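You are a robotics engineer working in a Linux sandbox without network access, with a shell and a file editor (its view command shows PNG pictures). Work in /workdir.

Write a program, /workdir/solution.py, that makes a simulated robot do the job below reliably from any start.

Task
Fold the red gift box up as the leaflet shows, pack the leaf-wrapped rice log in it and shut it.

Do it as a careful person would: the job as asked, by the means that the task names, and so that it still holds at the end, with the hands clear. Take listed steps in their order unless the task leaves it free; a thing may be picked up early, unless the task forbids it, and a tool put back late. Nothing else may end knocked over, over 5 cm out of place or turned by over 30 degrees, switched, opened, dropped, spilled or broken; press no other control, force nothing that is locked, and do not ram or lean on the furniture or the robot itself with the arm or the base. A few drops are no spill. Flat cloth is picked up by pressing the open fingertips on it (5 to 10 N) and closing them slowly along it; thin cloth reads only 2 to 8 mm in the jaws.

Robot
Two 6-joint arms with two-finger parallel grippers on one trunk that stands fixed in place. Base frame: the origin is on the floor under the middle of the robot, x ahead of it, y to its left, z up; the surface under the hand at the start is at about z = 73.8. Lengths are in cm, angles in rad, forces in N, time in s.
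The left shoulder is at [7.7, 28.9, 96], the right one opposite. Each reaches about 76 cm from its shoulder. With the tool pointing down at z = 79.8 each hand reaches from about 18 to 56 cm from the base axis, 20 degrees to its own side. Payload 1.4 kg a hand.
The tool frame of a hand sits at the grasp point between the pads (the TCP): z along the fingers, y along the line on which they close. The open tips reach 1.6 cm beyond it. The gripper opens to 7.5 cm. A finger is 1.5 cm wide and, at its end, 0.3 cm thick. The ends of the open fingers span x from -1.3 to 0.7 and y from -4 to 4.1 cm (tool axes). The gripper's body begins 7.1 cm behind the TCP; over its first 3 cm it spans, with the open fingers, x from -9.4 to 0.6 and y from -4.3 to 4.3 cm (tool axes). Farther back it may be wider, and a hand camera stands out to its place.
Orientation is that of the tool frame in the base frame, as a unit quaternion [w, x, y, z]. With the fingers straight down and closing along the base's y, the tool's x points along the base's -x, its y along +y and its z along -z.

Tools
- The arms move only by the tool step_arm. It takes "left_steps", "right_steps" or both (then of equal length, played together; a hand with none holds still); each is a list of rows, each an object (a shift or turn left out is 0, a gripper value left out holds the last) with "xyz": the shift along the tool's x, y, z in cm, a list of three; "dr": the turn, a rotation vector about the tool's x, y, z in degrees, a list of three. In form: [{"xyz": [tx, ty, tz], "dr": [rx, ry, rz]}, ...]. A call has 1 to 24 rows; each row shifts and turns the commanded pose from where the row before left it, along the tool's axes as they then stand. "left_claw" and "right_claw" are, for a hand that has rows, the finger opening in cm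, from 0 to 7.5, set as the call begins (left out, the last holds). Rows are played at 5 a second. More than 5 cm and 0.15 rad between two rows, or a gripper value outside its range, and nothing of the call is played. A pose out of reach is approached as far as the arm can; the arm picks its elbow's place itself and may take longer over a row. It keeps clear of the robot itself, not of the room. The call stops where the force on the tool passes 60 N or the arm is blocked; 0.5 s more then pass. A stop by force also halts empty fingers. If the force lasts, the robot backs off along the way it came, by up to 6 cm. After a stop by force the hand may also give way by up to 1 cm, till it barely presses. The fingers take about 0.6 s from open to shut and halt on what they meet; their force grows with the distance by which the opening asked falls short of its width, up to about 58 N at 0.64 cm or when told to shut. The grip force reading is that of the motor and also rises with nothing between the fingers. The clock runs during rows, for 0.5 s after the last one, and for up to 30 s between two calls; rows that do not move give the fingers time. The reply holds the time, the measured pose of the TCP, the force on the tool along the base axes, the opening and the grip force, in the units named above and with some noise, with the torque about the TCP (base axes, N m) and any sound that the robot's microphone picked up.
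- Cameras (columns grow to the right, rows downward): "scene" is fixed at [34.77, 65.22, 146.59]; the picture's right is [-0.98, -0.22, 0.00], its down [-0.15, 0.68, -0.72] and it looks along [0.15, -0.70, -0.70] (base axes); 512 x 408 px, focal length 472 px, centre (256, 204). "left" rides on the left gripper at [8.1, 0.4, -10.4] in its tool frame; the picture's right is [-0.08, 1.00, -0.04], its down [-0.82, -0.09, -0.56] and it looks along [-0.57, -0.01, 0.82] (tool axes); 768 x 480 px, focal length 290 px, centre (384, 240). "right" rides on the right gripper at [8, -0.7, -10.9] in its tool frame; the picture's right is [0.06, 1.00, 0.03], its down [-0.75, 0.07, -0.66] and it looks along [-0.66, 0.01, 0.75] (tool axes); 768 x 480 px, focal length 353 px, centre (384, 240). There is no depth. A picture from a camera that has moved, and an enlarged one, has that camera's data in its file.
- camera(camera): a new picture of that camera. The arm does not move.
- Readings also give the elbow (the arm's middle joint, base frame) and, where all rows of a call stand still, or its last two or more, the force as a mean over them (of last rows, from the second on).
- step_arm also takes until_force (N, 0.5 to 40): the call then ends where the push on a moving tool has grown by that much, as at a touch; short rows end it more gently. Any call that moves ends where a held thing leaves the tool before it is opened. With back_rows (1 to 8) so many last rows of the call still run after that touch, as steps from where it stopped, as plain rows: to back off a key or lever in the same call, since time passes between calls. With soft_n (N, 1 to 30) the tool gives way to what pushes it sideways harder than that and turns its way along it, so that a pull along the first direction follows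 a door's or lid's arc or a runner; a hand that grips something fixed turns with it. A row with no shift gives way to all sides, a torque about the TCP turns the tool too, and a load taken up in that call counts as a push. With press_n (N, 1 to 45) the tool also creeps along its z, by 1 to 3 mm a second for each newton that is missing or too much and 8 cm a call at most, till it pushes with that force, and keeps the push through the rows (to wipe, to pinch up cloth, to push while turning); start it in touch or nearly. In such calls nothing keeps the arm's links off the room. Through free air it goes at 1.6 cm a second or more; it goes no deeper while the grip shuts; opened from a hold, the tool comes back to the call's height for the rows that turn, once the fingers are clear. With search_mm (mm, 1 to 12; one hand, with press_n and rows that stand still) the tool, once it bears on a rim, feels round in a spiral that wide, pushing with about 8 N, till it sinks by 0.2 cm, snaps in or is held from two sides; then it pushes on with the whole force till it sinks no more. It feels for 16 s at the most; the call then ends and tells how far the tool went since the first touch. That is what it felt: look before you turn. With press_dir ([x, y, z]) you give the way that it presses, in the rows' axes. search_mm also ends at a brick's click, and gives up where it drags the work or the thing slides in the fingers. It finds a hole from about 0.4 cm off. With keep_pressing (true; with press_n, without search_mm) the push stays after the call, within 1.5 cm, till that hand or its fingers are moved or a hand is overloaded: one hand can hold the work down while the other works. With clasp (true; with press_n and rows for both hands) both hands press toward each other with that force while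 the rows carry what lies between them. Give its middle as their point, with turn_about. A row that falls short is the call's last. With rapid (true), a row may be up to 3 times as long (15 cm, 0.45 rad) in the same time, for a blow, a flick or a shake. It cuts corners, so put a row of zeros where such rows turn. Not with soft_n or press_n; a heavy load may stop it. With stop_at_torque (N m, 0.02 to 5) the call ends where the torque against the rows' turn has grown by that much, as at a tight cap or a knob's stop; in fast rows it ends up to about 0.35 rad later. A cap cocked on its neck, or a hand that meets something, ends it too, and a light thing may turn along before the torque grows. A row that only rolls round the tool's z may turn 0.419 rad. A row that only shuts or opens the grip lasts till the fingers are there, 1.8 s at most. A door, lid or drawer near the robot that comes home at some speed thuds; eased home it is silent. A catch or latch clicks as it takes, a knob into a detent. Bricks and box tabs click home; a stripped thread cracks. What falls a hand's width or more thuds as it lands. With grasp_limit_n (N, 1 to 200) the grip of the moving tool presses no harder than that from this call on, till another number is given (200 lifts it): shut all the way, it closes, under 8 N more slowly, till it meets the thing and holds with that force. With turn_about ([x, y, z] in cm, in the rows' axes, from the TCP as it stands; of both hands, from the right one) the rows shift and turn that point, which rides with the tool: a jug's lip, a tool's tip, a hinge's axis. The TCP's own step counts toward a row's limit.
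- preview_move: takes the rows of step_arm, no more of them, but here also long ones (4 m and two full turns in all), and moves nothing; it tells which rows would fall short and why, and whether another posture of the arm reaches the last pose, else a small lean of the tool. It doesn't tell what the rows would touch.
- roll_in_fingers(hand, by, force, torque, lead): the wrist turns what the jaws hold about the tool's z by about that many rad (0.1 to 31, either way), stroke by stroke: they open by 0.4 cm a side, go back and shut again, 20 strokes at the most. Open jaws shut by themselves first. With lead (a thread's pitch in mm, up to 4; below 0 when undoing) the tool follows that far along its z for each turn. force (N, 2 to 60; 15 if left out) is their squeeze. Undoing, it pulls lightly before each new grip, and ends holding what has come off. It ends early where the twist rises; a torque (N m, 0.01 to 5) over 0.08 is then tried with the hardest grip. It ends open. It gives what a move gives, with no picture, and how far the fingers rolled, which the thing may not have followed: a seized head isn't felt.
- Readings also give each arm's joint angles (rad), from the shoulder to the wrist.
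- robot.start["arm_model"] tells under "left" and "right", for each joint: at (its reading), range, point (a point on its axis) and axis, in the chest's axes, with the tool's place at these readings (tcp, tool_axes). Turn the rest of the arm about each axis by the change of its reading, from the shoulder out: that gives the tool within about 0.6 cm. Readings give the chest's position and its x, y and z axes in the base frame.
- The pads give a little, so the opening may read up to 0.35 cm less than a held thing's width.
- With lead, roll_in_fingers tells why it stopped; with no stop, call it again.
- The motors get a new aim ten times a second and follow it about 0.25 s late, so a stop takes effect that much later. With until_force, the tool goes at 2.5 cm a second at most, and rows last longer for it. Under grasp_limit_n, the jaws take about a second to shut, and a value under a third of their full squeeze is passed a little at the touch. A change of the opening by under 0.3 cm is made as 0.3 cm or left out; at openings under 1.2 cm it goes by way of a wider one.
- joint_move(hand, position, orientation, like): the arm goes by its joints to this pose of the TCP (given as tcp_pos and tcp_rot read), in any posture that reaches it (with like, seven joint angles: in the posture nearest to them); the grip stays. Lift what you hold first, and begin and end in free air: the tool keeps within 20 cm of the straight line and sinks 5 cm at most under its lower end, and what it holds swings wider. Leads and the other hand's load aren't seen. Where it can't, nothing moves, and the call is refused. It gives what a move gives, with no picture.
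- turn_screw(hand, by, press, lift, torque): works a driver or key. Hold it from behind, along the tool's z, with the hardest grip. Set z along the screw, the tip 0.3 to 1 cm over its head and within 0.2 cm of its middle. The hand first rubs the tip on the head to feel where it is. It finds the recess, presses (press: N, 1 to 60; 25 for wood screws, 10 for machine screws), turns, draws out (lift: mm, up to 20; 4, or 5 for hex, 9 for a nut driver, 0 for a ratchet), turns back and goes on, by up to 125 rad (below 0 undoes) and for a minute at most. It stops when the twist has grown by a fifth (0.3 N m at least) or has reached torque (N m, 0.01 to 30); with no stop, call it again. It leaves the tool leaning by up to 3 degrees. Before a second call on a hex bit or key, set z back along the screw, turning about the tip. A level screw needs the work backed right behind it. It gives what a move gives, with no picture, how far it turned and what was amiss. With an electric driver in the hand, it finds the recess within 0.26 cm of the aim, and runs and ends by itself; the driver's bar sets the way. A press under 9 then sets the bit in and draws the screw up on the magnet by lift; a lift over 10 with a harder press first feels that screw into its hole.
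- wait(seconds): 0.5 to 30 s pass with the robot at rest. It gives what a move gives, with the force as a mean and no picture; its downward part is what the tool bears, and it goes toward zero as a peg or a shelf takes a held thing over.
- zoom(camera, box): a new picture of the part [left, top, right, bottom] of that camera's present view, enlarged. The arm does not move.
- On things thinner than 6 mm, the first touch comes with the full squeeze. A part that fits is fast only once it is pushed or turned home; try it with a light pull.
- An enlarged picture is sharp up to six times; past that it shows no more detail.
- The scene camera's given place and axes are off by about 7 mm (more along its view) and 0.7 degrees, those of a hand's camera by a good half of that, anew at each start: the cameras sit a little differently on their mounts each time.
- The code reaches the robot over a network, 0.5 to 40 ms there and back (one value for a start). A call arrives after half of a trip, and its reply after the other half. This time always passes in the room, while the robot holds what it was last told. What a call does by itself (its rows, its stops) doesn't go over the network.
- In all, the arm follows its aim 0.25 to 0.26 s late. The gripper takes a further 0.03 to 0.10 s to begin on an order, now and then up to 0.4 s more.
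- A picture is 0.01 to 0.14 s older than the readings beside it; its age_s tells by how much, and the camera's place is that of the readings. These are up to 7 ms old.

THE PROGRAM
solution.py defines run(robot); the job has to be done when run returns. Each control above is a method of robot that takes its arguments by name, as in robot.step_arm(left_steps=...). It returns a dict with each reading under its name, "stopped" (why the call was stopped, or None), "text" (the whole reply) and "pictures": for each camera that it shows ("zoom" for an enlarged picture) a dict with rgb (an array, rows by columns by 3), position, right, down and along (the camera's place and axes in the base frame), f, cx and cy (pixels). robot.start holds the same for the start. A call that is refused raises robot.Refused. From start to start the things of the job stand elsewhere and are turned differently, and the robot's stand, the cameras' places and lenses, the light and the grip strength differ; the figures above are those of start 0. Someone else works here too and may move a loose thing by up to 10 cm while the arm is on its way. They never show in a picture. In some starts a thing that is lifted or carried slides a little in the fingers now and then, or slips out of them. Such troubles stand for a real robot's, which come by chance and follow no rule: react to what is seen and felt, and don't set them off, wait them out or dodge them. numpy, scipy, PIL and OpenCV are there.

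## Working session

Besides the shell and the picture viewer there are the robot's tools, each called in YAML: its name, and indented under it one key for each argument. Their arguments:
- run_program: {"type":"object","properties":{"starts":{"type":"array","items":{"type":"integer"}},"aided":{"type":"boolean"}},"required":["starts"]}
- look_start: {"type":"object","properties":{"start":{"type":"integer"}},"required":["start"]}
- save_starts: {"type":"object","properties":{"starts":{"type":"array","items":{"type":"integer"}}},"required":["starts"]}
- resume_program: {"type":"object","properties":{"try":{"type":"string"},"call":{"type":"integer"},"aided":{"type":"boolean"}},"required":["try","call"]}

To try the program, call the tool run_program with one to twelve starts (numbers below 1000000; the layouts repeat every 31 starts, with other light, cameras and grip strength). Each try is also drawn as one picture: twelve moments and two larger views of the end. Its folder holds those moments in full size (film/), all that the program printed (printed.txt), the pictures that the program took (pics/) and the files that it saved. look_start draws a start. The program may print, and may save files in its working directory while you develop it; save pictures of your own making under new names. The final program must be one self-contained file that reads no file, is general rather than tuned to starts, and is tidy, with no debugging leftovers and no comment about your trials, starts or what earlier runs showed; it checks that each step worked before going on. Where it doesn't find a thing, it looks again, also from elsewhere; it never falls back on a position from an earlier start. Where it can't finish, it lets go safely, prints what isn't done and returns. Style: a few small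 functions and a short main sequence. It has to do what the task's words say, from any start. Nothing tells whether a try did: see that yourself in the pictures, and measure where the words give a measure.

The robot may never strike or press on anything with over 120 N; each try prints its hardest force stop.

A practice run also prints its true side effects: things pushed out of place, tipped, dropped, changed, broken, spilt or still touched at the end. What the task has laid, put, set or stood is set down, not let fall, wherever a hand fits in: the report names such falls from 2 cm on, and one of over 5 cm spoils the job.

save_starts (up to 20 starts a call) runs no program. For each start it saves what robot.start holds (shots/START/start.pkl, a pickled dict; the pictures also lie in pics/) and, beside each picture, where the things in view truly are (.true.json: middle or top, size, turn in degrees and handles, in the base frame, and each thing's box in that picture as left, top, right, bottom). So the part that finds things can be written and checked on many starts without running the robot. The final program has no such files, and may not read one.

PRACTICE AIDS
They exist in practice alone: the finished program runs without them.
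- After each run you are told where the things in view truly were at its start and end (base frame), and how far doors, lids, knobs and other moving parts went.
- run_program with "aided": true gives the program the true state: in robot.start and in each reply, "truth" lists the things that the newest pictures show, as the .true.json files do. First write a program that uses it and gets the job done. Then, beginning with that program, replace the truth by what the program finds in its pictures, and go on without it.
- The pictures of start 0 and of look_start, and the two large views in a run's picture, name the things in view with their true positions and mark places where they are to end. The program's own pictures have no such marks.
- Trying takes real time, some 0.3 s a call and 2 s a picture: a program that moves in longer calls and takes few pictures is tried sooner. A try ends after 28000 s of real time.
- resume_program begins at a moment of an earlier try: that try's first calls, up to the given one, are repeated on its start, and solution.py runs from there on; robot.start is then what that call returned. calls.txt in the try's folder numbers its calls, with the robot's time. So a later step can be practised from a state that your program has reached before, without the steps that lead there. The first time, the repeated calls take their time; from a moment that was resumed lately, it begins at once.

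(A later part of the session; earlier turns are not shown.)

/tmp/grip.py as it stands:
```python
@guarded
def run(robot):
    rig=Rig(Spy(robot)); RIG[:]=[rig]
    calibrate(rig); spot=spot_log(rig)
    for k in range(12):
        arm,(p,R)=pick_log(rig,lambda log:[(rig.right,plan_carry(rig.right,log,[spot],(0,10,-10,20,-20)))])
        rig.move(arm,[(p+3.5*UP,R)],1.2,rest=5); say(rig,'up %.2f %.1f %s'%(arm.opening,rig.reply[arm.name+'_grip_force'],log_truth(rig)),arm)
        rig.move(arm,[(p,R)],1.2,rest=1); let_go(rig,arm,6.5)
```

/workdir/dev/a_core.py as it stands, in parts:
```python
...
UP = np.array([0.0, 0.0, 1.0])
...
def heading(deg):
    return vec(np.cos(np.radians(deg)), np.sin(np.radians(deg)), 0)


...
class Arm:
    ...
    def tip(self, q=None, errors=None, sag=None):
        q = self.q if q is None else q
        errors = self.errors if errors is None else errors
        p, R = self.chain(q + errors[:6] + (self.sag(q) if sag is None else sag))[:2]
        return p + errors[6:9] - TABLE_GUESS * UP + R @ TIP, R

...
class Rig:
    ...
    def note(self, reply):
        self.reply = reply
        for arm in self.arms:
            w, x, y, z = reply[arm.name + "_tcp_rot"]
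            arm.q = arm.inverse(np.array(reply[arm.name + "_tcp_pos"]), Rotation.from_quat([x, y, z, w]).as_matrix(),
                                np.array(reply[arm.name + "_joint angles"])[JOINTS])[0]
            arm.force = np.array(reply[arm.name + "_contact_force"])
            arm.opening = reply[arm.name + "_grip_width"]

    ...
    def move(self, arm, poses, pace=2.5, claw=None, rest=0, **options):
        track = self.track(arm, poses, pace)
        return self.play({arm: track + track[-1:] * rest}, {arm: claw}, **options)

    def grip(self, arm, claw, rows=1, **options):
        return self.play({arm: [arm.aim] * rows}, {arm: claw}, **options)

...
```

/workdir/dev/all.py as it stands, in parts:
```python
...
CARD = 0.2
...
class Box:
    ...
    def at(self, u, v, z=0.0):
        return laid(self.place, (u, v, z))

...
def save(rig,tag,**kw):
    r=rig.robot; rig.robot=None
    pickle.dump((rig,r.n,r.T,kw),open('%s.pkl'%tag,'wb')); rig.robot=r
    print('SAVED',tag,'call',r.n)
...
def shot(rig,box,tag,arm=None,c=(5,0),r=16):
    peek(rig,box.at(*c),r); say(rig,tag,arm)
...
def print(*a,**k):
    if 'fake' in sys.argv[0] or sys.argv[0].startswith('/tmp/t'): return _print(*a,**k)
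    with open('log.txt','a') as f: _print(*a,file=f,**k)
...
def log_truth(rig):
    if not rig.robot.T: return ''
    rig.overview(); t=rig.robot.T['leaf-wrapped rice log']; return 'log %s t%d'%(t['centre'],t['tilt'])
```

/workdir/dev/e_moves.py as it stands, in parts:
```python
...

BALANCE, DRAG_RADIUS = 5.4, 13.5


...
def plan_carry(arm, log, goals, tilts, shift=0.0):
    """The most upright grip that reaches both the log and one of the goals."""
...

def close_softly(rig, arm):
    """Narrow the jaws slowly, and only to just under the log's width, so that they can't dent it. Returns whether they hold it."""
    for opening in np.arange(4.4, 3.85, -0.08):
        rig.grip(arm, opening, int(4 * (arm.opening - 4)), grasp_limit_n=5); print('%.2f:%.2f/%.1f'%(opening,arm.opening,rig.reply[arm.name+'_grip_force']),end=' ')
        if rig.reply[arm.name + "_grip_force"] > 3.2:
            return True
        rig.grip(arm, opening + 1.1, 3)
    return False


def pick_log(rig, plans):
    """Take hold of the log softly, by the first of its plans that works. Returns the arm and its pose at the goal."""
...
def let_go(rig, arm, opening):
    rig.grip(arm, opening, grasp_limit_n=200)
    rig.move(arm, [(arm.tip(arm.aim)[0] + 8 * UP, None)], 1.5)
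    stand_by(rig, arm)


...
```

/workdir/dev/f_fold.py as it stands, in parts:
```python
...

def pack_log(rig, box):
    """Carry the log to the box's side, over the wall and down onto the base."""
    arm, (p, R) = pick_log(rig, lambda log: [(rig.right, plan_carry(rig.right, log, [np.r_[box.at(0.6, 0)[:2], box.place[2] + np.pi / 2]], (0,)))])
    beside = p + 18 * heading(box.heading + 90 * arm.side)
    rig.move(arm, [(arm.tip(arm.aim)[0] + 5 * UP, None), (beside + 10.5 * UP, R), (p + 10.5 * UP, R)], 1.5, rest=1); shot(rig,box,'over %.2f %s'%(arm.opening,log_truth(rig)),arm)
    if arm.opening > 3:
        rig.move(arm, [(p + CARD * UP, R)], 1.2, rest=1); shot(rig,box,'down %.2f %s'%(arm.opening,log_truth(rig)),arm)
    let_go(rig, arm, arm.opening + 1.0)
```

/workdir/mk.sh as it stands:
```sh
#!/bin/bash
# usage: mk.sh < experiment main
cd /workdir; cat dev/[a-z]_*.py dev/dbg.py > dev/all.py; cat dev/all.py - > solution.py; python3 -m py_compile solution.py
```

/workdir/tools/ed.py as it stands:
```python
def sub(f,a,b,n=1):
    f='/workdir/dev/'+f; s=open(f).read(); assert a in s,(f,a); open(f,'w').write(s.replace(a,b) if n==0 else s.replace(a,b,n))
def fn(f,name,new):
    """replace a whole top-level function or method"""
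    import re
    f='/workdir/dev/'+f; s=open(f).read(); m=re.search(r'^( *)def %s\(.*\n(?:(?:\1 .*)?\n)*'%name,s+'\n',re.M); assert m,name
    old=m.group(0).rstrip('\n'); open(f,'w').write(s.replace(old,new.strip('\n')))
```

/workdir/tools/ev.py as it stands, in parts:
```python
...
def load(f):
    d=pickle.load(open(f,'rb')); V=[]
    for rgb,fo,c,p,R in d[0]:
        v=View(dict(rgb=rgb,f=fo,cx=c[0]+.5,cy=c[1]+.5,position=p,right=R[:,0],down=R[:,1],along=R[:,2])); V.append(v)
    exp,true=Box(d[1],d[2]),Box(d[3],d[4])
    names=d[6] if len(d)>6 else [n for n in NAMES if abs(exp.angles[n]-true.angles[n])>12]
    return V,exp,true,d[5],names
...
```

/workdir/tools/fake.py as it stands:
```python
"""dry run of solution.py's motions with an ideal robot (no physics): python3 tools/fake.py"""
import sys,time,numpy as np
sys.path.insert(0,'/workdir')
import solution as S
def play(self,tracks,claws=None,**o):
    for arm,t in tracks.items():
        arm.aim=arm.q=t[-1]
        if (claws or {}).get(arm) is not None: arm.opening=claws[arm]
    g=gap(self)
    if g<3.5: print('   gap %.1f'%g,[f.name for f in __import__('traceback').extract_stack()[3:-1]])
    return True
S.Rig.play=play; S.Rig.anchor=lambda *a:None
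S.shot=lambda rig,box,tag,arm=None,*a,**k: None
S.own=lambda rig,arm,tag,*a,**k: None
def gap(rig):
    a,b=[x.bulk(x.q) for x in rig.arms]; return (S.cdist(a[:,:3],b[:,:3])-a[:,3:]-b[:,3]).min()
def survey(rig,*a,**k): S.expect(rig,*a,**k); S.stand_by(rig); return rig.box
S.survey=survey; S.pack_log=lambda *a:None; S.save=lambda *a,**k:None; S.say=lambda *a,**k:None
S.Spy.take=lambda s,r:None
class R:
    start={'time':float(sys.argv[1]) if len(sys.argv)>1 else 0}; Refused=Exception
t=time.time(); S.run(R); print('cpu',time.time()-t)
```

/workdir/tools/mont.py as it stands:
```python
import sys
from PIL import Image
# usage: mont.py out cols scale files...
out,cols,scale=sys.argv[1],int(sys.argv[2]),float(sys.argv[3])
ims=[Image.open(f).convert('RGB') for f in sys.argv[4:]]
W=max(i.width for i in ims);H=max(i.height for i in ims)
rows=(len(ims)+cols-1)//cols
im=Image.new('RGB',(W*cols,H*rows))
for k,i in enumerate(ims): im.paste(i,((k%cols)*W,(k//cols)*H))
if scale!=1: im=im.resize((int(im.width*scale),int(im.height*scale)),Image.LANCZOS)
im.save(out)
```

run_program:
  starts: [11,39]
  aided: true

```text
start 11: the program ran to its end; ended at 390 s after 218 calls; force stops 0; side effects: none; picture: runs/098_start11/film.png
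truly, at the start (base frame, cm): red gift box middle [40.0, 15.8, 74.1], turned -92.0 degrees; leaf-wrapped rice log middle [51.9, -12.9, 76.2], turned -5.0 degrees; red gift box inside top [40.4, 15.8, 74.2], turned -92.0 degrees; glass with sweet milk middle [33.7, -52.8, 78.4], turned -64.0 degrees; filter chamber middle [39.7, -34.9, 76.9], turned -110.0 degrees; red gift box left front ear middle [32.6, 27.1, 74.1], turned to -0.0 degrees (shut 90.0, open 0.0); red gift box left outer wall middle [40.4, 27.8, 74.1], turned to -0.0 degrees (shut 90.0, open 0.0); red gift box left wall top middle [40.5, 30.9, 74.1], turned to -0.0 degrees (shut 90.0, open 0.0); red gift box left inner wall middle [40.6, 33.9, 74.1], turned to -0.0 degrees (shut 90.0, open 0.0); red gift box front wall middle [32.1, 16.1, 74.1], turned to 0.0 degrees (shut 90.0, open 0.0); red gift box left back ear middle [48.2, 26.6, 74.1], turned to 0.0 degrees (shut 90.0, open 0.0); red gift box back wall middle [48.0, 15.6, 74.1], turned to -0.0 degrees (shut 90.0, open 0.0); red gift box left lid wing middle [56.3, 25.7, 74.1], turned to 0.0 degrees (shut 90.0, open 0.0); red gift box right front ear middle [31.9, 5.0, 74.1], turned to -0.0 degrees (shut 90.0, open 0.0); red gift box right outer wall middle [39.7, 3.9, 74.1], turned to -0.0 degrees (shut 90.0, open 0.0); red gift box lid middle [55.8, 15.3, 74.1], turned to -0.0 degrees (shut 90.0, open 0.0)
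truly, at the end (base frame, cm): red gift box middle [40.0, 15.8, 74.1], turned -92.0 degrees; leaf-wrapped rice log middle [51.8, -13.3, 76.2], turned -6.0 degrees; red gift box inside top [40.4, 15.8, 74.2], turned -92.0 degrees; red gift box left front ear middle [32.6, 27.1, 74.1], turned to -0.0 degrees (shut 90.0, open 0.0); red gift box front wall middle [32.1, 16.1, 74.1], turned to 0.0 degrees (shut 90.0, open 0.0); filter chamber middle [39.7, -34.9, 76.9], turned -110.0 degrees; red gift box left outer wall middle [40.4, 27.8, 74.1], turned to -0.0 degrees (shut 90.0, open 0.0); red gift box left wall top middle [40.5, 30.9, 74.1], turned to -0.0 degrees (shut 90.0, open 0.0); red gift box left inner wall middle [40.6, 33.9, 74.1], turned to -0.0 degrees (shut 90.0, open 0.0); red gift box left back ear middle [48.2, 26.6, 74.1], turned to 0.0 degrees (shut 90.0, open 0.0); red gift box right front ear middle [31.9, 5.0, 74.1], turned to -0.0 degrees (shut 90.0, open 0.0); red gift box back wall middle [48.0, 15.6, 74.1], turned to -0.0 degrees (shut 90.0, open 0.0); red gift box right outer wall middle [39.7, 3.9, 74.1], turned to -0.0 degrees (shut 90.0, open 0.0); glass with sweet milk middle [33.7, -52.8, 78.4], turned -64.0 degrees; red gift box right inner wall middle [39.5, -2.2, 74.1], turned to -0.0 degrees (shut 90.0, open 0.0); red gift box right wall top middle [39.6, 0.8, 74.1], turned to -0.0 degrees (shut 90.0, open 0.0)
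truly, parts that move: red gift box left front ear turns from 90 (shut) to 0 (open) degrees: -0 at the start, -0 to -0 on the way, -0 at the end; red gift box left outer wall turns from 90 (shut) to 0 (open) degrees: -0 at the start, -0 to -0 on the way, -0 at the end; red gift box left wall top turns from 90 (shut) to 0 (open) degrees: -0 at the start, -0 to -0 on the way, -0 at the end; red gift box left inner wall turns from 90 (shut) to 0 (open) degrees: -0 at the start, -0 to -0 on the way, -0 at the end; red gift box front wall turns from 90 (shut) to 0 (open) degrees: 0 at the start, 0 to 0 on the way, 0 at the end; red gift box left back ear turns from 90 (shut) to 0 (open) degrees: 0 at the start, 0 to 0 on the way, 0 at the end; red gift box back wall turns from 90 (shut) to 0 (open) degrees: -0 at the start, -0 to -0 on the way, -0 at the end; red gift box left lid wing turns from 90 (shut) to 0 (open) degrees: 0 at the start, 0 to 0 on the way, 0 at the end

start 39: the program ran to its end; ended at 437 s after 296 calls; force stops 0; side effects: rice log broken; picture: runs/098_start39/film.png
truly, at the start (base frame, cm): red gift box middle [33.5, 9.3, 74.0], turned -85.0 degrees; leaf-wrapped rice log middle [54.9, -6.5, 76.1], turned -104.0 degrees; red gift box inside top [33.9, 9.3, 74.1], turned -85.0 degrees; glass with sweet milk middle [38.2, -46.9, 77.9], turned -87.0 degrees; red gift box left front ear middle [24.7, 19.6, 74.0], turned to -0.0 degrees (shut 90.0, open 0.0); red gift box left outer wall middle [32.4, 21.2, 74.0], turned to -0.0 degrees (shut 90.0, open 0.0); filter chamber middle [40.9, -37.7, 76.5], turned -86.0 degrees; red gift box left wall top middle [32.1, 24.2, 74.0], turned to -0.0 degrees (shut 90.0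, open 0.0); red gift box front wall middle [25.6, 8.6, 74.0], turned to 0.0 degrees (shut 90.0, open 0.0); red gift box left inner wall middle [31.9, 27.2, 74.0], turned to -0.0 degrees (shut 90.0, open 0.0); red gift box left back ear middle [40.2, 21.0, 74.0], turned to 0.0 degrees (shut 90.0, open 0.0); red gift box back wall middle [41.4, 10.0, 74.0], turned to -0.0 degrees (shut 90.0, open 0.0); red gift box right front ear middle [26.7, -2.4, 74.0], turned to -0.0 degrees (shut 90.0, open 0.0); red gift box left lid wing middle [48.4, 21.0, 74.0], turned to 0.0 degrees (shut 90.0, open 0.0); red gift box right outer wall middle [34.5, -2.6, 74.0], turned to -0.0 degrees (shut 90.0, open 0.0); red gift box lid middle [49.2, 10.7, 74.0], turned to -0.0 degrees (shut 90.0, open 0.0)
truly, at the end (base frame, cm): red gift box middle [33.5, 9.3, 74.0], turned -85.0 degrees; leaf-wrapped rice log middle [54.3, -8.2, 76.1], turned -105.0 degrees; red gift box inside top [33.9, 9.3, 74.1], turned -85.0 degrees; red gift box left inner wall middle [31.9, 27.2, 74.0], turned to -0.0 degrees (shut 90.0, open 0.0); red gift box left wall top middle [32.1, 24.2, 74.0], turned to -0.0 degrees (shut 90.0, open 0.0); red gift box left outer wall middle [32.4, 21.2, 74.0], turned to -0.0 degrees (shut 90.0, open 0.0); red gift box left front ear middle [24.7, 19.6, 74.0], turned to -0.0 degrees (shut 90.0, open 0.0); red gift box left back ear middle [40.2, 21.0, 74.0], turned to 0.0 degrees (shut 90.0, open 0.0); filter chamber middle [40.9, -37.7, 76.5], turned -86.0 degrees; red gift box front wall middle [25.6, 8.6, 74.0], turned to 0.0 degrees (shut 90.0, open 0.0); red gift box right inner wall middle [35.1, -8.7, 74.0], turned to -0.0 degrees (shut 90.0, open 0.0); glass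 with sweet milk middle [38.2, -46.9, 77.9], turned -87.0 degrees; red gift box back wall middle [41.4, 10.0, 74.0], turned to -0.0 degrees (shut 90.0, open 0.0); red gift box right wall top middle [34.8, -5.7, 74.0], turned to -0.0 degrees (shut 90.0, open 0.0); red gift box left lid wing middle [48.4, 21.0, 74.0], turned to 0.0 degrees (shut 90.0, open 0.0); red gift box right front ear middle [26.7, -2.4, 74.0], turned to -0.0 degrees (shut 90.0, open 0.0)
truly, parts that move: red gift box left front ear turns from 90 (shut) to 0 (open) degrees: -0 at the start, -0 to -0 on the way, -0 at the end; red gift box left outer wall turns from 90 (shut) to 0 (open) degrees: -0 at the start, -0 to -0 on the way, -0 at the end; red gift box left wall top turns from 90 (shut) to 0 (open) degrees: -0 at the start, -0 to -0 on the way, -0 at the end; red gift box front wall turns from 90 (shut) to 0 (open) degrees: 0 at the start, 0 to 0 on the way, 0 at the end; red gift box left inner wall turns from 90 (shut) to 0 (open) degrees: -0 at the start, -0 to -0 on the way, -0 at the end; red gift box left back ear turns from 90 (shut) to 0 (open) degrees: 0 at the start, 0 to 0 on the way, 0 at the end; red gift box back wall turns from 90 (shut) to 0 (open) degrees: -0 at the start, -0 to -0 on the way, -0 at the end; red gift box right front ear turns from 90 (shut) to 0 (open) degrees: -0 at the start, -0 to -0 on the way, -0 at the end
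```

```bash
cd /workdir && for s in 11 39; do echo == $s; sed 's/ tip .*//; s/!! .*/!!/' runs/098_start$s/log.txt | cut -c1-200; done
```

```text
== 11
4.40:4.33/5.1 #48 up 4.33 5.2 log [51.9, -12.9, 79.3] t1
4.40:4.36/3.9 #61 up 4.36 4.5 log [51.9, -12.9, 79.3] t2
   !!
4.40:4.41/3.0 4.32:4.39/3.5 #79 up 4.38 3.9 log [51.8, -13.2, 79.2] t1
4.40:4.45/2.3 4.32:4.39/2.9 4.24:4.33/5.5 #96 up 4.32 5.7 log [51.9, -13.2, 79.4] t1
4.40:4.33/5.3 #109 up 4.33 5.4 log [51.8, -13.2, 79.2] t2
4.40:4.33/5.1 #122 up 4.33 5.2 log [51.9, -13.3, 79.4] t1
4.40:4.33/5.0 #135 up 4.33 4.6 log [51.9, -13.4, 79.2] t2
4.40:4.36/4.8 #156 up 4.34 4.2 log [51.8, -13.1, 78.8] t2
4.40:4.45/2.1    !!
4.32:4.21/10.5 #174 up 4.21 10.0 log [51.8, -13.2, 79.5] t1
4.40:4.33/4.1 #187 up 4.33 3.7 log [51.9, -13.3, 79.1] t2
4.40:4.33/4.6 #200 up 4.33 4.3 log [51.9, -12.8, 79.2] t2
4.40:4.33/4.2 #213 up 4.33 4.4 log [51.9, -13.2, 79.4] t1
== 39
4.40:4.29/2.3    !!
4.32:4.35/1.3    !!
4.24:4.16/5.4 #64 up 4.16 5.7 log [54.3, -6.8, 78.9] t1
4.40:4.32/1.1 4.32:4.35/1.4    !!
4.24:4.16/5.2 #90 up 4.16 5.0 log [54.1, -6.8, 77.6] t13
4.40:4.40/1.0 4.32:4.27/2.0    !!
4.24:4.21/3.7 #116 up 4.21 3.7 log [54.4, -6.9, 76.1] t1
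4.40:4.29/1.4 4.32:4.29/0.2 4.24:4.21/0.1 4.16:4.10/0.6 4.08:4.05/0.1 4.00:3.94/0.8 3.92:3.94/0.5 4.40:4.37/0.3 4.32:4.32/0.0 4.24:4.24/0.0 4.16:4.05/0.3 4.08:4.05/0.0 4.00:3.97/0.6 3.92:3.92/0.2 4.40
```

```bash
cd /workdir && sed 's/!! .*/!!/' runs/098_start39/log.txt | cut -c1-250 | head -8; ls runs/098_start39/pics | grep png | tr '\n' ' '; cat tools/pc.py
```

```text
4.40:4.29/2.3    !!
4.32:4.35/1.3    !!
4.24:4.16/5.4 #64 up 4.16 5.7 log [54.3, -6.8, 78.9] t1 tip [54.32 -7.03  3.23] aim [55.45 -6.46  5.27] F [-1.  0. -4.] box [33.5, 9.3, 74.0] 5 t0 
4.40:4.32/1.1 4.32:4.35/1.4    !!
4.24:4.16/5.2 #90 up 4.16 5.0 log [54.1, -6.8, 77.6] t13 tip [54.39 -7.1   3.28] aim [55.44 -6.52  5.17] F [ 0.  0. -4.] box [33.5, 9.3, 74.0] 5 t0 
4.40:4.40/1.0 4.32:4.27/2.0    !!
4.24:4.21/3.7 #116 up 4.21 3.7 log [54.4, -6.9, 76.1] t1 tip [54.44 -7.09  3.11] aim [55.46 -6.52  5.27] F [ 1. -0. -2.] box [33.5, 9.3, 74.0] 5 t0 
4.40:4.29/1.4 4.32:4.29/0.2 4.24:4.21/0.1 4.16:4.10/0.6 4.08:4.05/0.1 4.00:3.94/0.8 3.92:3.94/0.5 4.40:4.37/0.3 4.32:4.32/0.0 4.24:4.24/0.0 4.16:4.05/0.3 4.08:4.05/0.0 4.00:3.97/0.6 3.92:3.92/0.2 4.40:4.51/0.1 4.32:4.21/0.6 4.24:4.13/0.1 4.16:4.13/0.
000_left.png 000_right.png 000_scene.png 002_scene.png 003_zoom.png 005_left.png 008_left.png 010_left.png 013_left.png 015_left.png 018_left.png 020_left.png 023_scene.png 024_zoom.png 027_right.png 029_right.png 031_right.png 034_right.png 036_right.png 039_right.png 041_right.png 044_scene.png 045_zoom.png 046_scene.png 047_scene.png 052_right.png 053_scene.png 056_scene.png 057_left.png 058_right.png 076_scene.png 083_scene.png 085_right.png 086_scene.png 089_scene.png 090_left.png 091_right.png 105_scene.png 112_scene.png 114_right.png 115_scene.png 118_scene.png 119_left.png 120_right.png 134_scene.png 140_scene.png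 142_right.png 143_scene.png 146_scene.png 147_left.png 148_right.png 172_scene.png 174_right.png 175_scene.png 178_scene.png 179_left.png 180_right.png 203_scene.png 205_right.png 206_scene.png 209_scene.png 210_left.png 211_right.png 234_scene.png 236_right.png 237_scene.png 240_scene.png 241_left.png 242_right.png 265_scene.png 267_right.png 268_scene.png 271_scene.png 272_left.png 273_right.png 295_scene.png 297_right.png 298_scene.png 301_scene.png 302_left.png 303_right.png 325_scene.png """pc.py RUN_startS cols scale call... -> /tmp/m.png of the pictures taken at these calls"""
import os,sys,subprocess
d='/workdir/runs/%s/'%sys.argv[1]
calls=[l.split() for l in open(d+'calls.txt')]
pics=sorted((f for f in os.listdir(d+'pics') if f.endswith('.png') and not f.startswith('000')),key=lambda f:int(f.split('_')[0]))
cc=[int(c[0]) for c in calls if c[3] in('camera','zoom')]
m=dict(zip(cc[::-1],pics[::-1]))
subprocess.run(['python3','/workdir/tools/mont.py','/tmp/m.png',sys.argv[2],sys.argv[3]]+[d+'pics/'+m[int(c)] for c in sys.argv[4:]])
```

```bash
cd /workdir && python3 - <<'E'
from PIL import Image
d='runs/098_start39/pics/'
ims=[Image.open(d+f).crop((90,60,250,220)).resize((400,400),Image.LANCZOS) for f in ('076_scene.png','105_scene.png','134_scene.png')]
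ims+=[Image.open(d+f).resize((600,375)) for f in ('052_right.png','142_right.png')]
M=Image.new('RGB',(1200,780))
for i in range(3): M.paste(ims[i],(400*i,0))
for i in range(2): M.paste(ims[3+i],(600*i,402))
M.save('/tmp/m.png')
E
```

```text
(no output)
```

View /tmp/m.png

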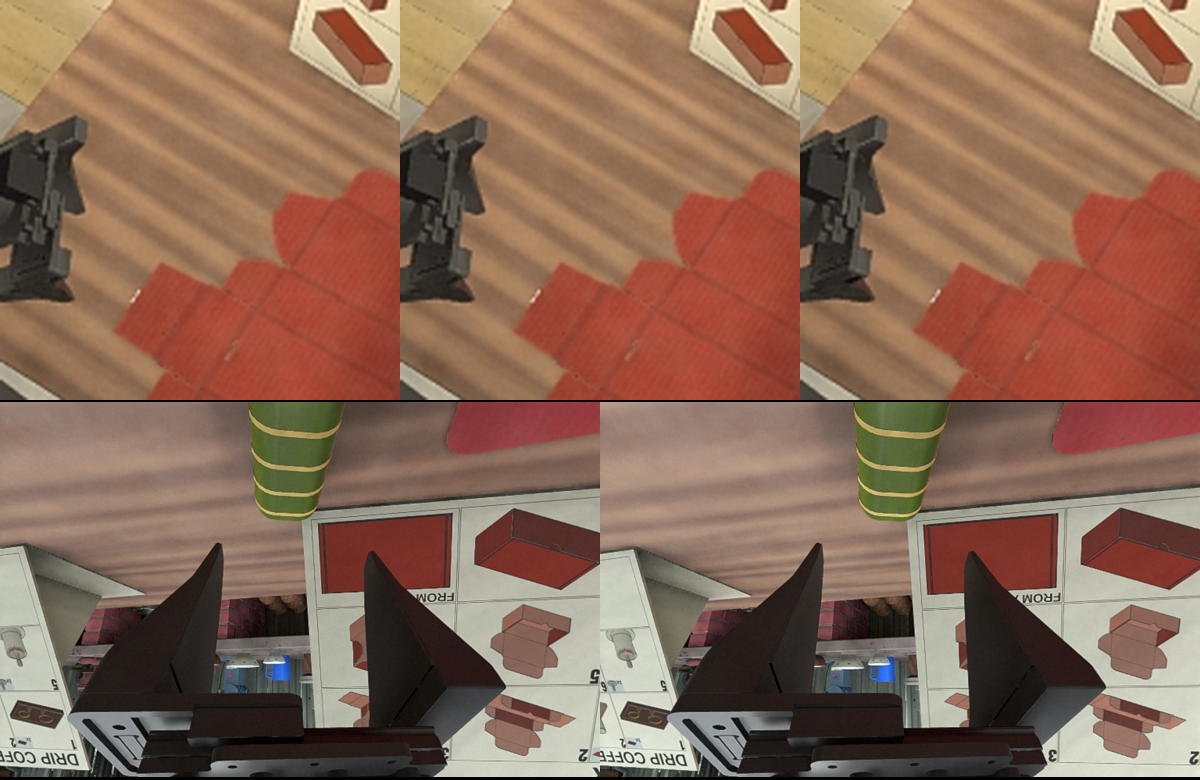

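```bash
cd /workdir && python3 - <<'E'
from PIL import Image
import json,numpy as np
d='runs/098_start39/pics/'
j=json.load(open(d+'076_scene.json')); print({k:j[k] for k in j if k!='truth'})
p=np.array([54.3,-6.8,80])-j['position']; c=np.array([j['cx'],j['cy']])+j['f']*np.array([p@j['right'],p@j['down']])/(p@j['along'])
ims=[Image.open(d+f).crop(tuple(int(x) for x in (*(c-50),*(c+50)))).resize((400,400),Image.LANCZOS) for f in ('076_scene.png','105_scene.png','134_scene.png')]
M=Image.new('RGB',(1200,400))
for i in range(3): M.paste(ims[i],(400*i,0))
M.save('/tmp/m.png')
E
```

```text
{'position': [18.86, -16.78, 178.43], 'right': [0.574, -0.8188, 0.0], 'down': [-0.7855, -0.5506, -0.2825], 'along': [0.2313, 0.1622, -0.9593], 'f': 413.1, 'cx': 256.0, 'cy': 204.0, 'age_s': 0.049}
```

View /tmp/m.png

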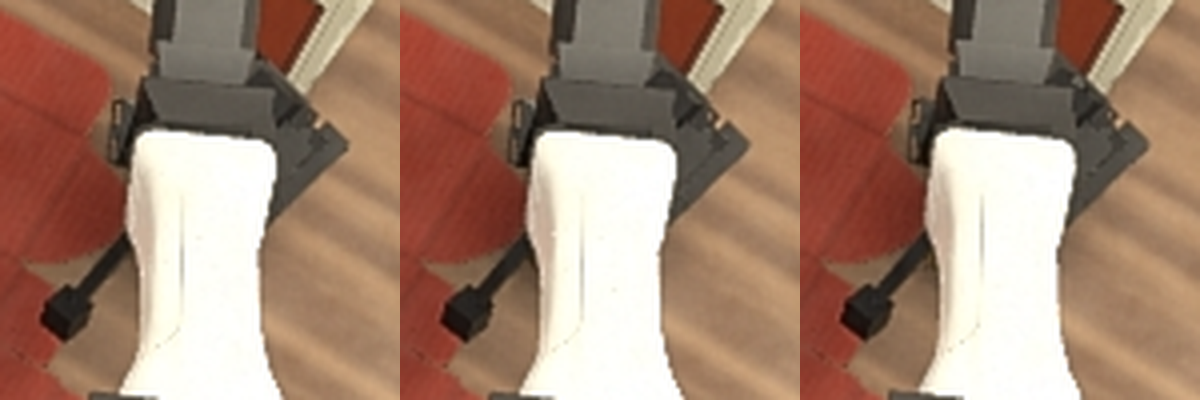

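```bash
cd /workdir && python3 - <<'E'
import sys; sys.path.insert(0,'tools')
from ed import *
fn('e_moves.py','close_softly','''
def close_softly(rig, arm):
    """Narrow the jaws slowly, and only to just under the log's width, so that they can't dent it. Returns whether they hold it."""
    for opening in np.arange(4.32, 3.8, -0.06):
        rig.grip(arm, opening, int(4 * (arm.opening - opening)), grasp_limit_n=7.5); print('%.2f:%.2f/%.1f'%(opening,arm.opening,arm.squeeze),end=' ')
        if arm.squeeze > 6:
            return True
        rig.grip(arm, opening + 1.1, 3)
    return False
''')
sub('a_core.py','''            arm.force = np.array(reply[arm.name + "_contact_force"])
            arm.opening = reply[arm.name + "_grip_width"]''','''            arm.force = np.array(reply[arm.name + "_contact_force"])
            arm.opening, arm.squeeze = reply[arm.name + "_grip_width"], reply[arm.name + "_grip_force"]''')
fn('f_fold.py','pack_log','''
def pack_log(rig, box):
    """Carry the log to the box's side, over the wall and down onto the base, for as long as the jaws feel it."""
    arm, (p, R) = pick_log(rig, lambda log: [(rig.right, plan_carry(rig.right, log, [np.r_[box.at(0.6, 0)[:2], box.place[2] + np.pi / 2]], (0,)))])
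    beside = p + 18 * heading(box.heading + 90 * arm.side)
    for way in ([(arm.tip(arm.aim)[0] + 5 * UP, None)], [(beside + 10.5 * UP, R), (p + 10.5 * UP, R)], [(p + CARD * UP, R)]):
        if arm.squeeze > 2:
            rig.move(arm, way, 1.3, rest=1); shot(rig,box,'carried %.2f/%.1f %s'%(arm.opening,arm.squeeze,log_truth(rig)),arm)
    let_go(rig, arm, arm.opening + 1.3)
''')
E
grep -n "grip_force\|grip_width" tools/fake.py; sed -i 's/range(12)/range(7)/; s/p+3.5\*UP/p+5*UP/' /tmp/grip.py; sed -i 's/rig.move(arm,\[(p,R)\],1.2,rest=1);/arm.squeeze>2 and rig.move(arm,[(p,R)],1.2,rest=1);/' /tmp/grip.py; cat /tmp/grip.py | tail -3; ./mk.sh < /tmp/grip.py
```

```text
        arm,(p,R)=pick_log(rig,lambda log:[(rig.right,plan_carry(rig.right,log,[spot],(0,10,-10,20,-20)))])
        rig.move(arm,[(p+5*UP,R)],1.2,rest=5); say(rig,'up %.2f %.1f %s'%(arm.opening,rig.reply[arm.name+'_grip_force'],log_truth(rig)),arm)
        arm.squeeze>2 and rig.move(arm,[(p,R)],1.2,rest=1); let_go(rig,arm,6.5)
```

run_program:
  starts: [8,39]
  aided: true

```text
start 8: the program ran to its end; ended at 291 s after 199 calls; force stops 0; side effects: none; picture: runs/099_start8/film.png
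truly, at the start (base frame, cm): red gift box middle [33.5, 9.3, 74.0], turned -85.0 degrees; leaf-wrapped rice log middle [54.9, -6.5, 76.1], turned -104.0 degrees; red gift box inside top [33.9, 9.3, 74.1], turned -85.0 degrees; red gift box left outer wall middle [32.4, 21.2, 74.0], turned to -0.0 degrees (shut 90.0, open 0.0); red gift box left wall top middle [32.1, 24.2, 74.0], turned to -0.0 degrees (shut 90.0, open 0.0); red gift box left inner wall middle [31.9, 27.2, 74.0], turned to -0.0 degrees (shut 90.0, open 0.0); red gift box left back ear middle [40.2, 21.0, 74.0], turned to 0.0 degrees (shut 90.0, open 0.0); red gift box left front ear middle [24.7, 19.6, 74.0], turned to -0.0 degrees (shut 90.0, open 0.0); red gift box back wall middle [41.4, 10.0, 74.0], turned to -0.0 degrees (shut 90.0, open 0.0); red gift box left lid wing middle [48.4, 21.0, 74.0], turned to 0.0 degrees (shut 90.0, open 0.0); red gift box front wall middle [25.6, 8.6, 74.0], turned to 0.0 degrees (shut 90.0, open 0.0); glass with sweet milk middle [38.2, -46.9, 77.9], turned -87.0 degrees; red gift box lid middle [49.2, 10.7, 74.0], turned to -0.0 degrees (shut 90.0, open 0.0); filter chamber middle [40.9, -37.7, 76.5], turned -86.0 degrees; red gift box right outer wall middle [34.5, -2.6, 74.0], turned to -0.0 degrees (shut 90.0, open 0.0); red gift box right back ear middle [42.2, -1.1, 74.0], turned to 0.0 degrees (shut 90.0, open 0.0)
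truly, at the end (base frame, cm): red gift box middle [33.5, 9.3, 74.0], turned -85.0 degrees; leaf-wrapped rice log middle [55.0, -6.8, 76.1], turned -103.0 degrees; red gift box inside top [33.9, 9.3, 74.1], turned -85.0 degrees; red gift box left inner wall middle [31.9, 27.2, 74.0], turned to -0.0 degrees (shut 90.0, open 0.0); red gift box left wall top middle [32.1, 24.2, 74.0], turned to -0.0 degrees (shut 90.0, open 0.0); red gift box left front ear middle [24.7, 19.6, 74.0], turned to -0.0 degrees (shut 90.0, open 0.0); red gift box left outer wall middle [32.4, 21.2, 74.0], turned to -0.0 degrees (shut 90.0, open 0.0); red gift box left back ear middle [40.2, 21.0, 74.0], turned to 0.0 degrees (shut 90.0, open 0.0); filter chamber middle [40.9, -37.7, 76.5], turned -86.0 degrees; red gift box front wall middle [25.6, 8.6, 74.0], turned to 0.0 degrees (shut 90.0, open 0.0); red gift box right inner wall middle [35.1, -8.7, 74.0], turned to -0.0 degrees (shut 90.0, open 0.0); glass with sweet milk middle [38.2, -46.9, 77.9], turned -87.0 degrees; red gift box back wall middle [41.4, 10.0, 74.0], turned to -0.0 degrees (shut 90.0, open 0.0); red gift box right wall top middle [34.8, -5.7, 74.0], turned to -0.0 degrees (shut 90.0, open 0.0); red gift box left lid wing middle [48.4, 21.0, 74.0], turned to 0.0 degrees (shut 90.0, open 0.0); red gift box right front ear middle [26.7, -2.4, 74.0], turned to -0.0 degrees (shut 90.0, open 0.0)
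truly, parts that move: red gift box left outer wall turns from 90 (shut) to 0 (open) degrees: -0 at the start, -0 to -0 on the way, -0 at the end; red gift box left wall top turns from 90 (shut) to 0 (open) degrees: -0 at the start, -0 to -0 on the way, -0 at the end; red gift box left inner wall turns from 90 (shut) to 0 (open) degrees: -0 at the start, -0 to -0 on the way, -0 at the end; red gift box left back ear turns from 90 (shut) to 0 (open) degrees: 0 at the start, 0 to 0 on the way, 0 at the end; red gift box left front ear turns from 90 (shut) to 0 (open) degrees: -0 at the start, -0 to -0 on the way, -0 at the end; red gift box back wall turns from 90 (shut) to 0 (open) degrees: -0 at the start, -0 to -0 on the way, -0 at the end; red gift box left lid wing turns from 90 (shut) to 0 (open) degrees: 0 at the start, 0 to 0 on the way, 0 at the end; red gift box front wall turns from 90 (shut) to 0 (open) degrees: 0 at the start, 0 to 0 on the way, 0 at the end

start 39: the program ran to its end; ended at 353 s after 233 calls; force stops 0; side effects: rice log broken; picture: runs/099_start39/film.png
truly, at the start (base frame, cm): red gift box middle [33.5, 9.3, 74.0], turned -85.0 degrees; leaf-wrapped rice log middle [54.9, -6.5, 76.1], turned -104.0 degrees; red gift box inside top [33.9, 9.3, 74.1], turned -85.0 degrees; glass with sweet milk middle [38.2, -46.9, 77.9], turned -87.0 degrees; red gift box left front ear middle [24.7, 19.6, 74.0], turned to -0.0 degrees (shut 90.0, open 0.0); red gift box left outer wall middle [32.4, 21.2, 74.0], turned to -0.0 degrees (shut 90.0, open 0.0); filter chamber middle [40.9, -37.7, 76.5], turned -86.0 degrees; red gift box left wall top middle [32.1, 24.2, 74.0], turned to -0.0 degrees (shut 90.0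, open 0.0); red gift box front wall middle [25.6, 8.6, 74.0], turned to 0.0 degrees (shut 90.0, open 0.0); red gift box left inner wall middle [31.9, 27.2, 74.0], turned to -0.0 degrees (shut 90.0, open 0.0); red gift box left back ear middle [40.2, 21.0, 74.0], turned to 0.0 degrees (shut 90.0, open 0.0); red gift box back wall middle [41.4, 10.0, 74.0], turned to -0.0 degrees (shut 90.0, open 0.0); red gift box right front ear middle [26.7, -2.4, 74.0], turned to -0.0 degrees (shut 90.0, open 0.0); red gift box left lid wing middle [48.4, 21.0, 74.0], turned to 0.0 degrees (shut 90.0, open 0.0); red gift box right outer wall middle [34.5, -2.6, 74.0], turned to -0.0 degrees (shut 90.0, open 0.0); red gift box lid middle [49.2, 10.7, 74.0], turned to -0.0 degrees (shut 90.0, open 0.0)
truly, at the end (base frame, cm): red gift box middle [33.5, 9.3, 74.0], turned -85.0 degrees; leaf-wrapped rice log middle [54.6, -7.9, 76.1], turned -105.0 degrees; red gift box inside top [33.9, 9.3, 74.1], turned -85.0 degrees; red gift box left inner wall middle [31.9, 27.2, 74.0], turned to -0.0 degrees (shut 90.0, open 0.0); red gift box left wall top middle [32.1, 24.2, 74.0], turned to -0.0 degrees (shut 90.0, open 0.0); red gift box left outer wall middle [32.4, 21.2, 74.0], turned to -0.0 degrees (shut 90.0, open 0.0); red gift box left front ear middle [24.7, 19.6, 74.0], turned to -0.0 degrees (shut 90.0, open 0.0); red gift box left back ear middle [40.2, 21.0, 74.0], turned to 0.0 degrees (shut 90.0, open 0.0); filter chamber middle [40.9, -37.7, 76.5], turned -86.0 degrees; red gift box front wall middle [25.6, 8.6, 74.0], turned to 0.0 degrees (shut 90.0, open 0.0); red gift box right inner wall middle [35.1, -8.7, 74.0], turned to -0.0 degrees (shut 90.0, open 0.0); glass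 with sweet milk middle [38.2, -46.9, 77.9], turned -87.0 degrees; red gift box back wall middle [41.4, 10.0, 74.0], turned to -0.0 degrees (shut 90.0, open 0.0); red gift box right wall top middle [34.8, -5.7, 74.0], turned to -0.0 degrees (shut 90.0, open 0.0); red gift box left lid wing middle [48.4, 21.0, 74.0], turned to 0.0 degrees (shut 90.0, open 0.0); red gift box right front ear middle [26.7, -2.4, 74.0], turned to -0.0 degrees (shut 90.0, open 0.0)
truly, parts that move: red gift box left front ear turns from 90 (shut) to 0 (open) degrees: -0 at the start, -0 to -0 on the way, -0 at the end; red gift box left outer wall turns from 90 (shut) to 0 (open) degrees: -0 at the start, -0 to -0 on the way, -0 at the end; red gift box left wall top turns from 90 (shut) to 0 (open) degrees: -0 at the start, -0 to -0 on the way, -0 at the end; red gift box front wall turns from 90 (shut) to 0 (open) degrees: 0 at the start, 0 to 0 on the way, 0 at the end; red gift box left inner wall turns from 90 (shut) to 0 (open) degrees: -0 at the start, -0 to -0 on the way, -0 at the end; red gift box left back ear turns from 90 (shut) to 0 (open) degrees: 0 at the start, 0 to 0 on the way, 0 at the end; red gift box back wall turns from 90 (shut) to 0 (open) degrees: -0 at the start, -0 to -0 on the way, -0 at the end; red gift box right front ear turns from 90 (shut) to 0 (open) degrees: -0 at the start, -0 to -0 on the way, -0 at the end
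```

```bash
cd /workdir && for s in 8 39; do echo == $s; sed 's/ box .*//; s/   !! .*/!!/' runs/099_start$s/log.txt | tr '\n' '~' | sed 's/!!~/! /g' | tr '~' '\n' | cut -c1-230; done
```

```text
== 8
! 4.32:4.32/3.0 ! 4.26:4.13/8.7 #56 up 4.13 9.1 log [54.7, -6.6, 80.5] t2 tip [54.52 -7.15  4.98] aim [55.44 -6.76  6.77] F [ 1.  1. -4.]
4.32:4.27/2.9 ! 4.26:4.27/2.9 4.20:4.27/2.9 4.14:4.22/3.9 4.08:4.13/7.3 #80 up 4.13 7.4 log [54.6, -6.6, 80.4] t2 tip [54.45 -7.19  4.9 ] aim [55.46 -6.78  6.76] F [-1.  0. -4.]
4.32:4.27/2.3 ! 4.26:4.27/2.9 4.20:4.27/3.2 4.14:4.15/6.6 #102 up 4.15 7.0 log [54.9, -6.6, 80.6] t2 tip [54.57 -7.08  4.99] aim [55.45 -6.78  6.75] F [ 0.  0. -3.]
4.32:4.22/3.6 4.26:4.30/2.6 4.20:4.22/3.4 ! 4.14:4.13/8.1 #124 up 4.13 8.4 log [54.9, -6.7, 80.6] t2 tip [54.53 -7.1   5.04] aim [55.45 -6.76  6.75] F [ 1.  0. -4.]
4.32:4.27/2.0 ! 4.26:4.27/3.0 ! 4.20:4.08/9.7 #147 up 4.08 9.3 log [54.8, -6.9, 80.5] t2 tip [54.57 -7.26  4.98] aim [55.43 -6.72  6.77] F [ 0.  0. -3.]
4.32:4.20/3.1 4.26:4.25/2.9 4.20:4.22/3.1 ! 4.14:4.08/8.1 #169 up 4.08 8.0 log [54.9, -6.9, 80.5] t2 tip [54.48 -7.25  4.92] aim [55.44 -6.76  6.71] F [ 0.  0. -3.]
4.32:4.20/2.9 4.26:4.22/2.8 ! 4.20:4.22/3.5 ! 4.14:4.08/7.8 #194 up 4.08 8.1 log [55.0, -6.9, 80.4] t2 tip [54.55 -7.21  4.93] aim [55.44 -6.74  6.72] F [ 1. -0. -4.]
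== 39
4.32:4.29/1.7 4.26:4.27/0.1 4.20:4.21/0.4 4.14:4.13/1.2 4.08:4.02/0.7 4.02:3.94/1.2 3.96:3.97/0.8 3.90:3.94/0.4 3.84:3.86/0.0 4.32:4.35/0.2 4.26:4.27/0.0 4.20:4.35/0.3 4.14:4.08/0.2 4.08:3.97/0.2 4.02:4.19/0.0 3.96:3.89/0.0 3.90:3
```

```bash
cd /workdir && cat > /tmp/grip3.py <<'E'
@guarded
def run(robot):
    out=[]
    def snap():
        r=robot.camera(camera='right'); p=r['pictures']['right']; return r.get('time'),p.get('age_s'),time.process_time(),p['rgb'][200:330:10].copy()
    for o in (7.5,6.5,5.5,4.5,3.5,2.5):
        r=robot.step_arm(right_steps=[{}]*3,right_claw=o); out.append(('cal',r['right_grip_width'],[snap()]))
    for lim,start,target in ((3.5,6.2,4.3),(7.5,6.2,4.3),(5,6.2,4.3),(3.5,6.25,4.3),(1,6.2,4.3),(7.5,6.25,4.3),(5,6.25,4.3),(3.5,6.15,4.3)):
        robot.step_arm(right_steps=[{}]*3,right_claw=start,grasp_limit_n=200)
        r0=robot.step_arm(right_steps=[{"xyz":[0,0,-0.1]}])
        r=robot.step_arm(right_steps=[{"xyz":[0,0,0.1]}],right_claw=target,grasp_limit_n=lim)
        S=[]
        for _ in range(22): S.append(snap()); time.sleep(0.06)
        r2=robot.wait(seconds=0.5); print(lim,start,r['time']-r0['time'],r['right_grip_width'],r2['time']-r['time'],r2['right_grip_width'])
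        out.append((lim,start,S))
    pickle.dump(out,open('trace.pkl','wb'))
E
./mk.sh < /tmp/grip3.py
```

```text
(no output)
```

run_program:
  starts: [39]
  aided: true

```text
start 39: the program ran to its end; ended at 54 s after 220 calls; force stops 0; side effects: none; picture: runs/100_start39/film.png
truly, at the start (base frame, cm): red gift box middle [33.5, 9.3, 74.0], turned -85.0 degrees; leaf-wrapped rice log middle [54.9, -6.5, 76.1], turned -104.0 degrees; red gift box inside top [33.9, 9.3, 74.1], turned -85.0 degrees; glass with sweet milk middle [38.2, -46.9, 77.9], turned -87.0 degrees; red gift box left front ear middle [24.7, 19.6, 74.0], turned to -0.0 degrees (shut 90.0, open 0.0); red gift box left outer wall middle [32.4, 21.2, 74.0], turned to -0.0 degrees (shut 90.0, open 0.0); filter chamber middle [40.9, -37.7, 76.5], turned -86.0 degrees; red gift box left wall top middle [32.1, 24.2, 74.0], turned to -0.0 degrees (shut 90.0, open 0.0); red gift box front wall middle [25.6, 8.6, 74.0], turned to 0.0 degrees (shut 90.0, open 0.0); red gift box left inner wall middle [31.9, 27.2, 74.0], turned to -0.0 degrees (shut 90.0, open 0.0); red gift box left back ear middle [40.2, 21.0, 74.0], turned to 0.0 degrees (shut 90.0, open 0.0); red gift box back wall middle [41.4, 10.0, 74.0], turned to -0.0 degrees (shut 90.0, open 0.0); red gift box right front ear middle [26.7, -2.4, 74.0], turned to -0.0 degrees (shut 90.0, open 0.0); red gift box left lid wing middle [48.4, 21.0, 74.0], turned to 0.0 degrees (shut 90.0, open 0.0); red gift box right outer wall middle [34.5, -2.6, 74.0], turned to -0.0 degrees (shut 90.0, open 0.0); red gift box lid middle [49.2, 10.7, 74.0], turned to -0.0 degrees (shut 90.0, open 0.0)
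truly, at the end (base frame, cm): red gift box middle [33.5, 9.3, 74.0], turned -85.0 degrees; leaf-wrapped rice log middle [54.9, -6.5, 76.1], turned -104.0 degrees; red gift box inside top [33.9, 9.3, 74.1], turned -85.0 degrees; glass with sweet milk middle [38.2, -46.9, 77.9], turned -87.0 degrees; red gift box left front ear middle [24.7, 19.6, 74.0], turned to -0.0 degrees (shut 90.0, open 0.0); red gift box left outer wall middle [32.4, 21.2, 74.0], turned to -0.0 degrees (shut 90.0, open 0.0); filter chamber middle [40.9, -37.7, 76.5], turned -86.0 degrees; red gift box left wall top middle [32.1, 24.2, 74.0], turned to -0.0 degrees (shut 90.0, open 0.0); red gift box front wall middle [25.6, 8.6, 74.0], turned to 0.0 degrees (shut 90.0, open 0.0); red gift box left inner wall middle [31.9, 27.2, 74.0], turned to -0.0 degrees (shut 90.0, open 0.0); red gift box left back ear middle [40.2, 21.0, 74.0], turned to 0.0 degrees (shut 90.0, open 0.0); red gift box back wall middle [41.4, 10.0, 74.0], turned to -0.0 degrees (shut 90.0, open 0.0); red gift box right front ear middle [26.7, -2.4, 74.0], turned to -0.0 degrees (shut 90.0, open 0.0); red gift box left lid wing middle [48.4, 21.0, 74.0], turned to 0.0 degrees (shut 90.0, open 0.0); red gift box right outer wall middle [34.5, -2.6, 74.0], turned to -0.0 degrees (shut 90.0, open 0.0); red gift box lid middle [49.2, 10.7, 74.0], turned to -0.0 degrees (shut 90.0, open 0.0)
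truly, parts that move: red gift box left front ear turns from 90 (shut) to 0 (open) degrees: -0 at the start, -0 to -0 on the way, -0 at the end; red gift box left outer wall turns from 90 (shut) to 0 (open) degrees: -0 at the start, -0 to -0 on the way, -0 at the end; red gift box left wall top turns from 90 (shut) to 0 (open) degrees: -0 at the start, -0 to -0 on the way, -0 at the end; red gift box front wall turns from 90 (shut) to 0 (open) degrees: 0 at the start, 0 to 0 on the way, 0 at the end; red gift box left inner wall turns from 90 (shut) to 0 (open) degrees: -0 at the start, -0 to -0 on the way, -0 at the end; red gift box left back ear turns from 90 (shut) to 0 (open) degrees: 0 at the start, 0 to 0 on the way, 0 at the end; red gift box back wall turns from 90 (shut) to 0 (open) degrees: -0 at the start, -0 to -0 on the way, -0 at the end; red gift box right front ear turns from 90 (shut) to 0 (open) degrees: -0 at the start, -0 to -0 on the way, -0 at the end
```

```bash
cd /workdir && cat runs/100_start39/log.txt; cat > /tmp/tr.py <<'E'
import pickle,numpy as np,sys
np.set_printoptions(precision=2,suppress=True,linewidth=220)
out=pickle.load(open('runs/%s/trace.pkl'%sys.argv[1],'rb'))
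def gap(rows):
    g=[]
    for r in rows[2:9].astype(float).max(-1):
        c=385; l=c
        while l>0 and r[l]>75: l-=1
        h=c
        while h<767 and r[h]>75: h+=1
        g.append(h-l)
    return np.median(g)
cal=np.array([(gap(s[0][3]),o) for k,o,s in out if k=='cal']); print(cal.T)
f=np.polyfit(*cal.T,1)
for k,o,S in out:
    if k!='cal': print(k,o,S[0][:2],np.polyval(f,[gap(s[3]) for s in S]))
E
python3 /tmp/tr.py 100_start39
```

```text
3.5 6.2 1.4000000000000004 4.29 2.799999999999999 4.29
7.5 6.2 0.7000000000000011 5.21 2.6999999999999993 4.29
5 6.2 1.1999999999999993 4.59 2.6999999999999993 4.29
3.5 6.25 1.1999999999999993 4.59 2.8000000000000007 4.29
1 6.2 1.2000000000000028 4.4 2.799999999999997 4.4
7.5 6.25 1.2000000000000028 4.48 2.799999999999997 4.43
5 6.25 0.7000000000000028 5.24 2.799999999999997 4.35
3.5 6.15 0.7000000000000028 5.13 2.6999999999999957 4.24
[[173.   160.   136.   112.    88.    63.  ]
 [  7.51   6.51   5.51   4.51   3.51   2.51]]
3.5 6.2 (None, 0.035) [4.35 4.35 3.87 4.35 4.35 4.31 4.35 4.31 4.35 4.31 4.31 4.31 4.35 4.31 4.31 4.31 4.31 3.87 4.35 4.35 4.31 4.31]
7.5 6.2 (None, 0.044) [5.32 5.32 5.01 4.97 4.97 4.66 4.66 4.61 4.35 4.35 4.35 4.35 4.35 4.35 4.35 4.35 4.35 4.35 4.35 4.35 4.35 4.35]
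5 6.2 (None, 0.052) [4.66 4.39 4.31 4.35 4.35 4.35 4.35 4.35 4.35 4.31 4.35 4.35 4.35 4.35 4.35 4.35 4.35 4.35 4.31 4.35 4.35 4.35]
3.5 6.25 (None, 0.046) [4.66 4.61 4.35 4.35 4.35 4.35 4.35 4.35 4.35 4.35 4.35 4.35 4.35 4.35 4.35 4.35 4.35 4.35 4.35 4.35 4.35 4.35]
1 6.2 (None, 0.051) [4.79 4.44 4.44 4.13 4.13 4.13 4.13 4.13 4.13 4.13 4.13 4.13 4.44 4.44 4.44 4.13 4.13 4.13 4.13 4.13 4.13 4.13]
7.5 6.25 (None, 0.056) [4.83 4.48 4.48 4.48 4.48 4.48 4.48 4.48 4.48 4.48 4.48 4.44 4.48 4.48 4.48 4.48 4.48 4.48 4.48 4.48 4.48 4.48]
5 6.25 (None, 0.028) [5.32 5.32 5.05 5.01 5.05 4.7  4.7  4.39 4.39 4.39 4.39 4.39 4.39 4.39 4.39 4.35 4.39 4.39 4.39 4.39 4.39 4.39]
3.5 6.15 (None, 0.034) [5.23 5.23 5.1  4.92 4.92 4.61 4.61 4.44 4.26 4.26 4.26 4.26 4.26 4.26 4.26 4.26 4.26 4.26 4.26 4.22 4.22 4.26]
```

```bash
cd /workdir && python3 - <<'E'
import sys; sys.path.insert(0,'tools')
from ed import *
fn('e_moves.py','close_softly','''
def close_softly(rig, arm):
    """Feel the log's width, then set the jaws just under it, too wide to dent it. Returns whether they hold it."""
    opening = 4.3
    for _ in range(6):
        rig.grip(arm, opening, int(4 * (arm.opening - opening)), grasp_limit_n=2); print('%.2f:%.2f/%.1f'%(opening,arm.opening,arm.squeeze),end=' ')
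        if arm.squeeze > 5.8:
            return True
        opening = max(arm.opening - (8.5 - arm.squeeze) / 27, 3.8)
        rig.grip(arm, opening + 2 * JAW_STEP, grasp_limit_n=200)
    return False
''')
sub('e_moves.py','BALANCE, DRAG_RADIUS = 5.4, 13.5','BALANCE, DRAG_RADIUS = 5.4, 13.5\nJAW_STEP = 0.32')
E
sed -i 's/range(7)/range(10)/' /tmp/grip.py; ./mk.sh < /tmp/grip.py
```

```text
(no output)
```

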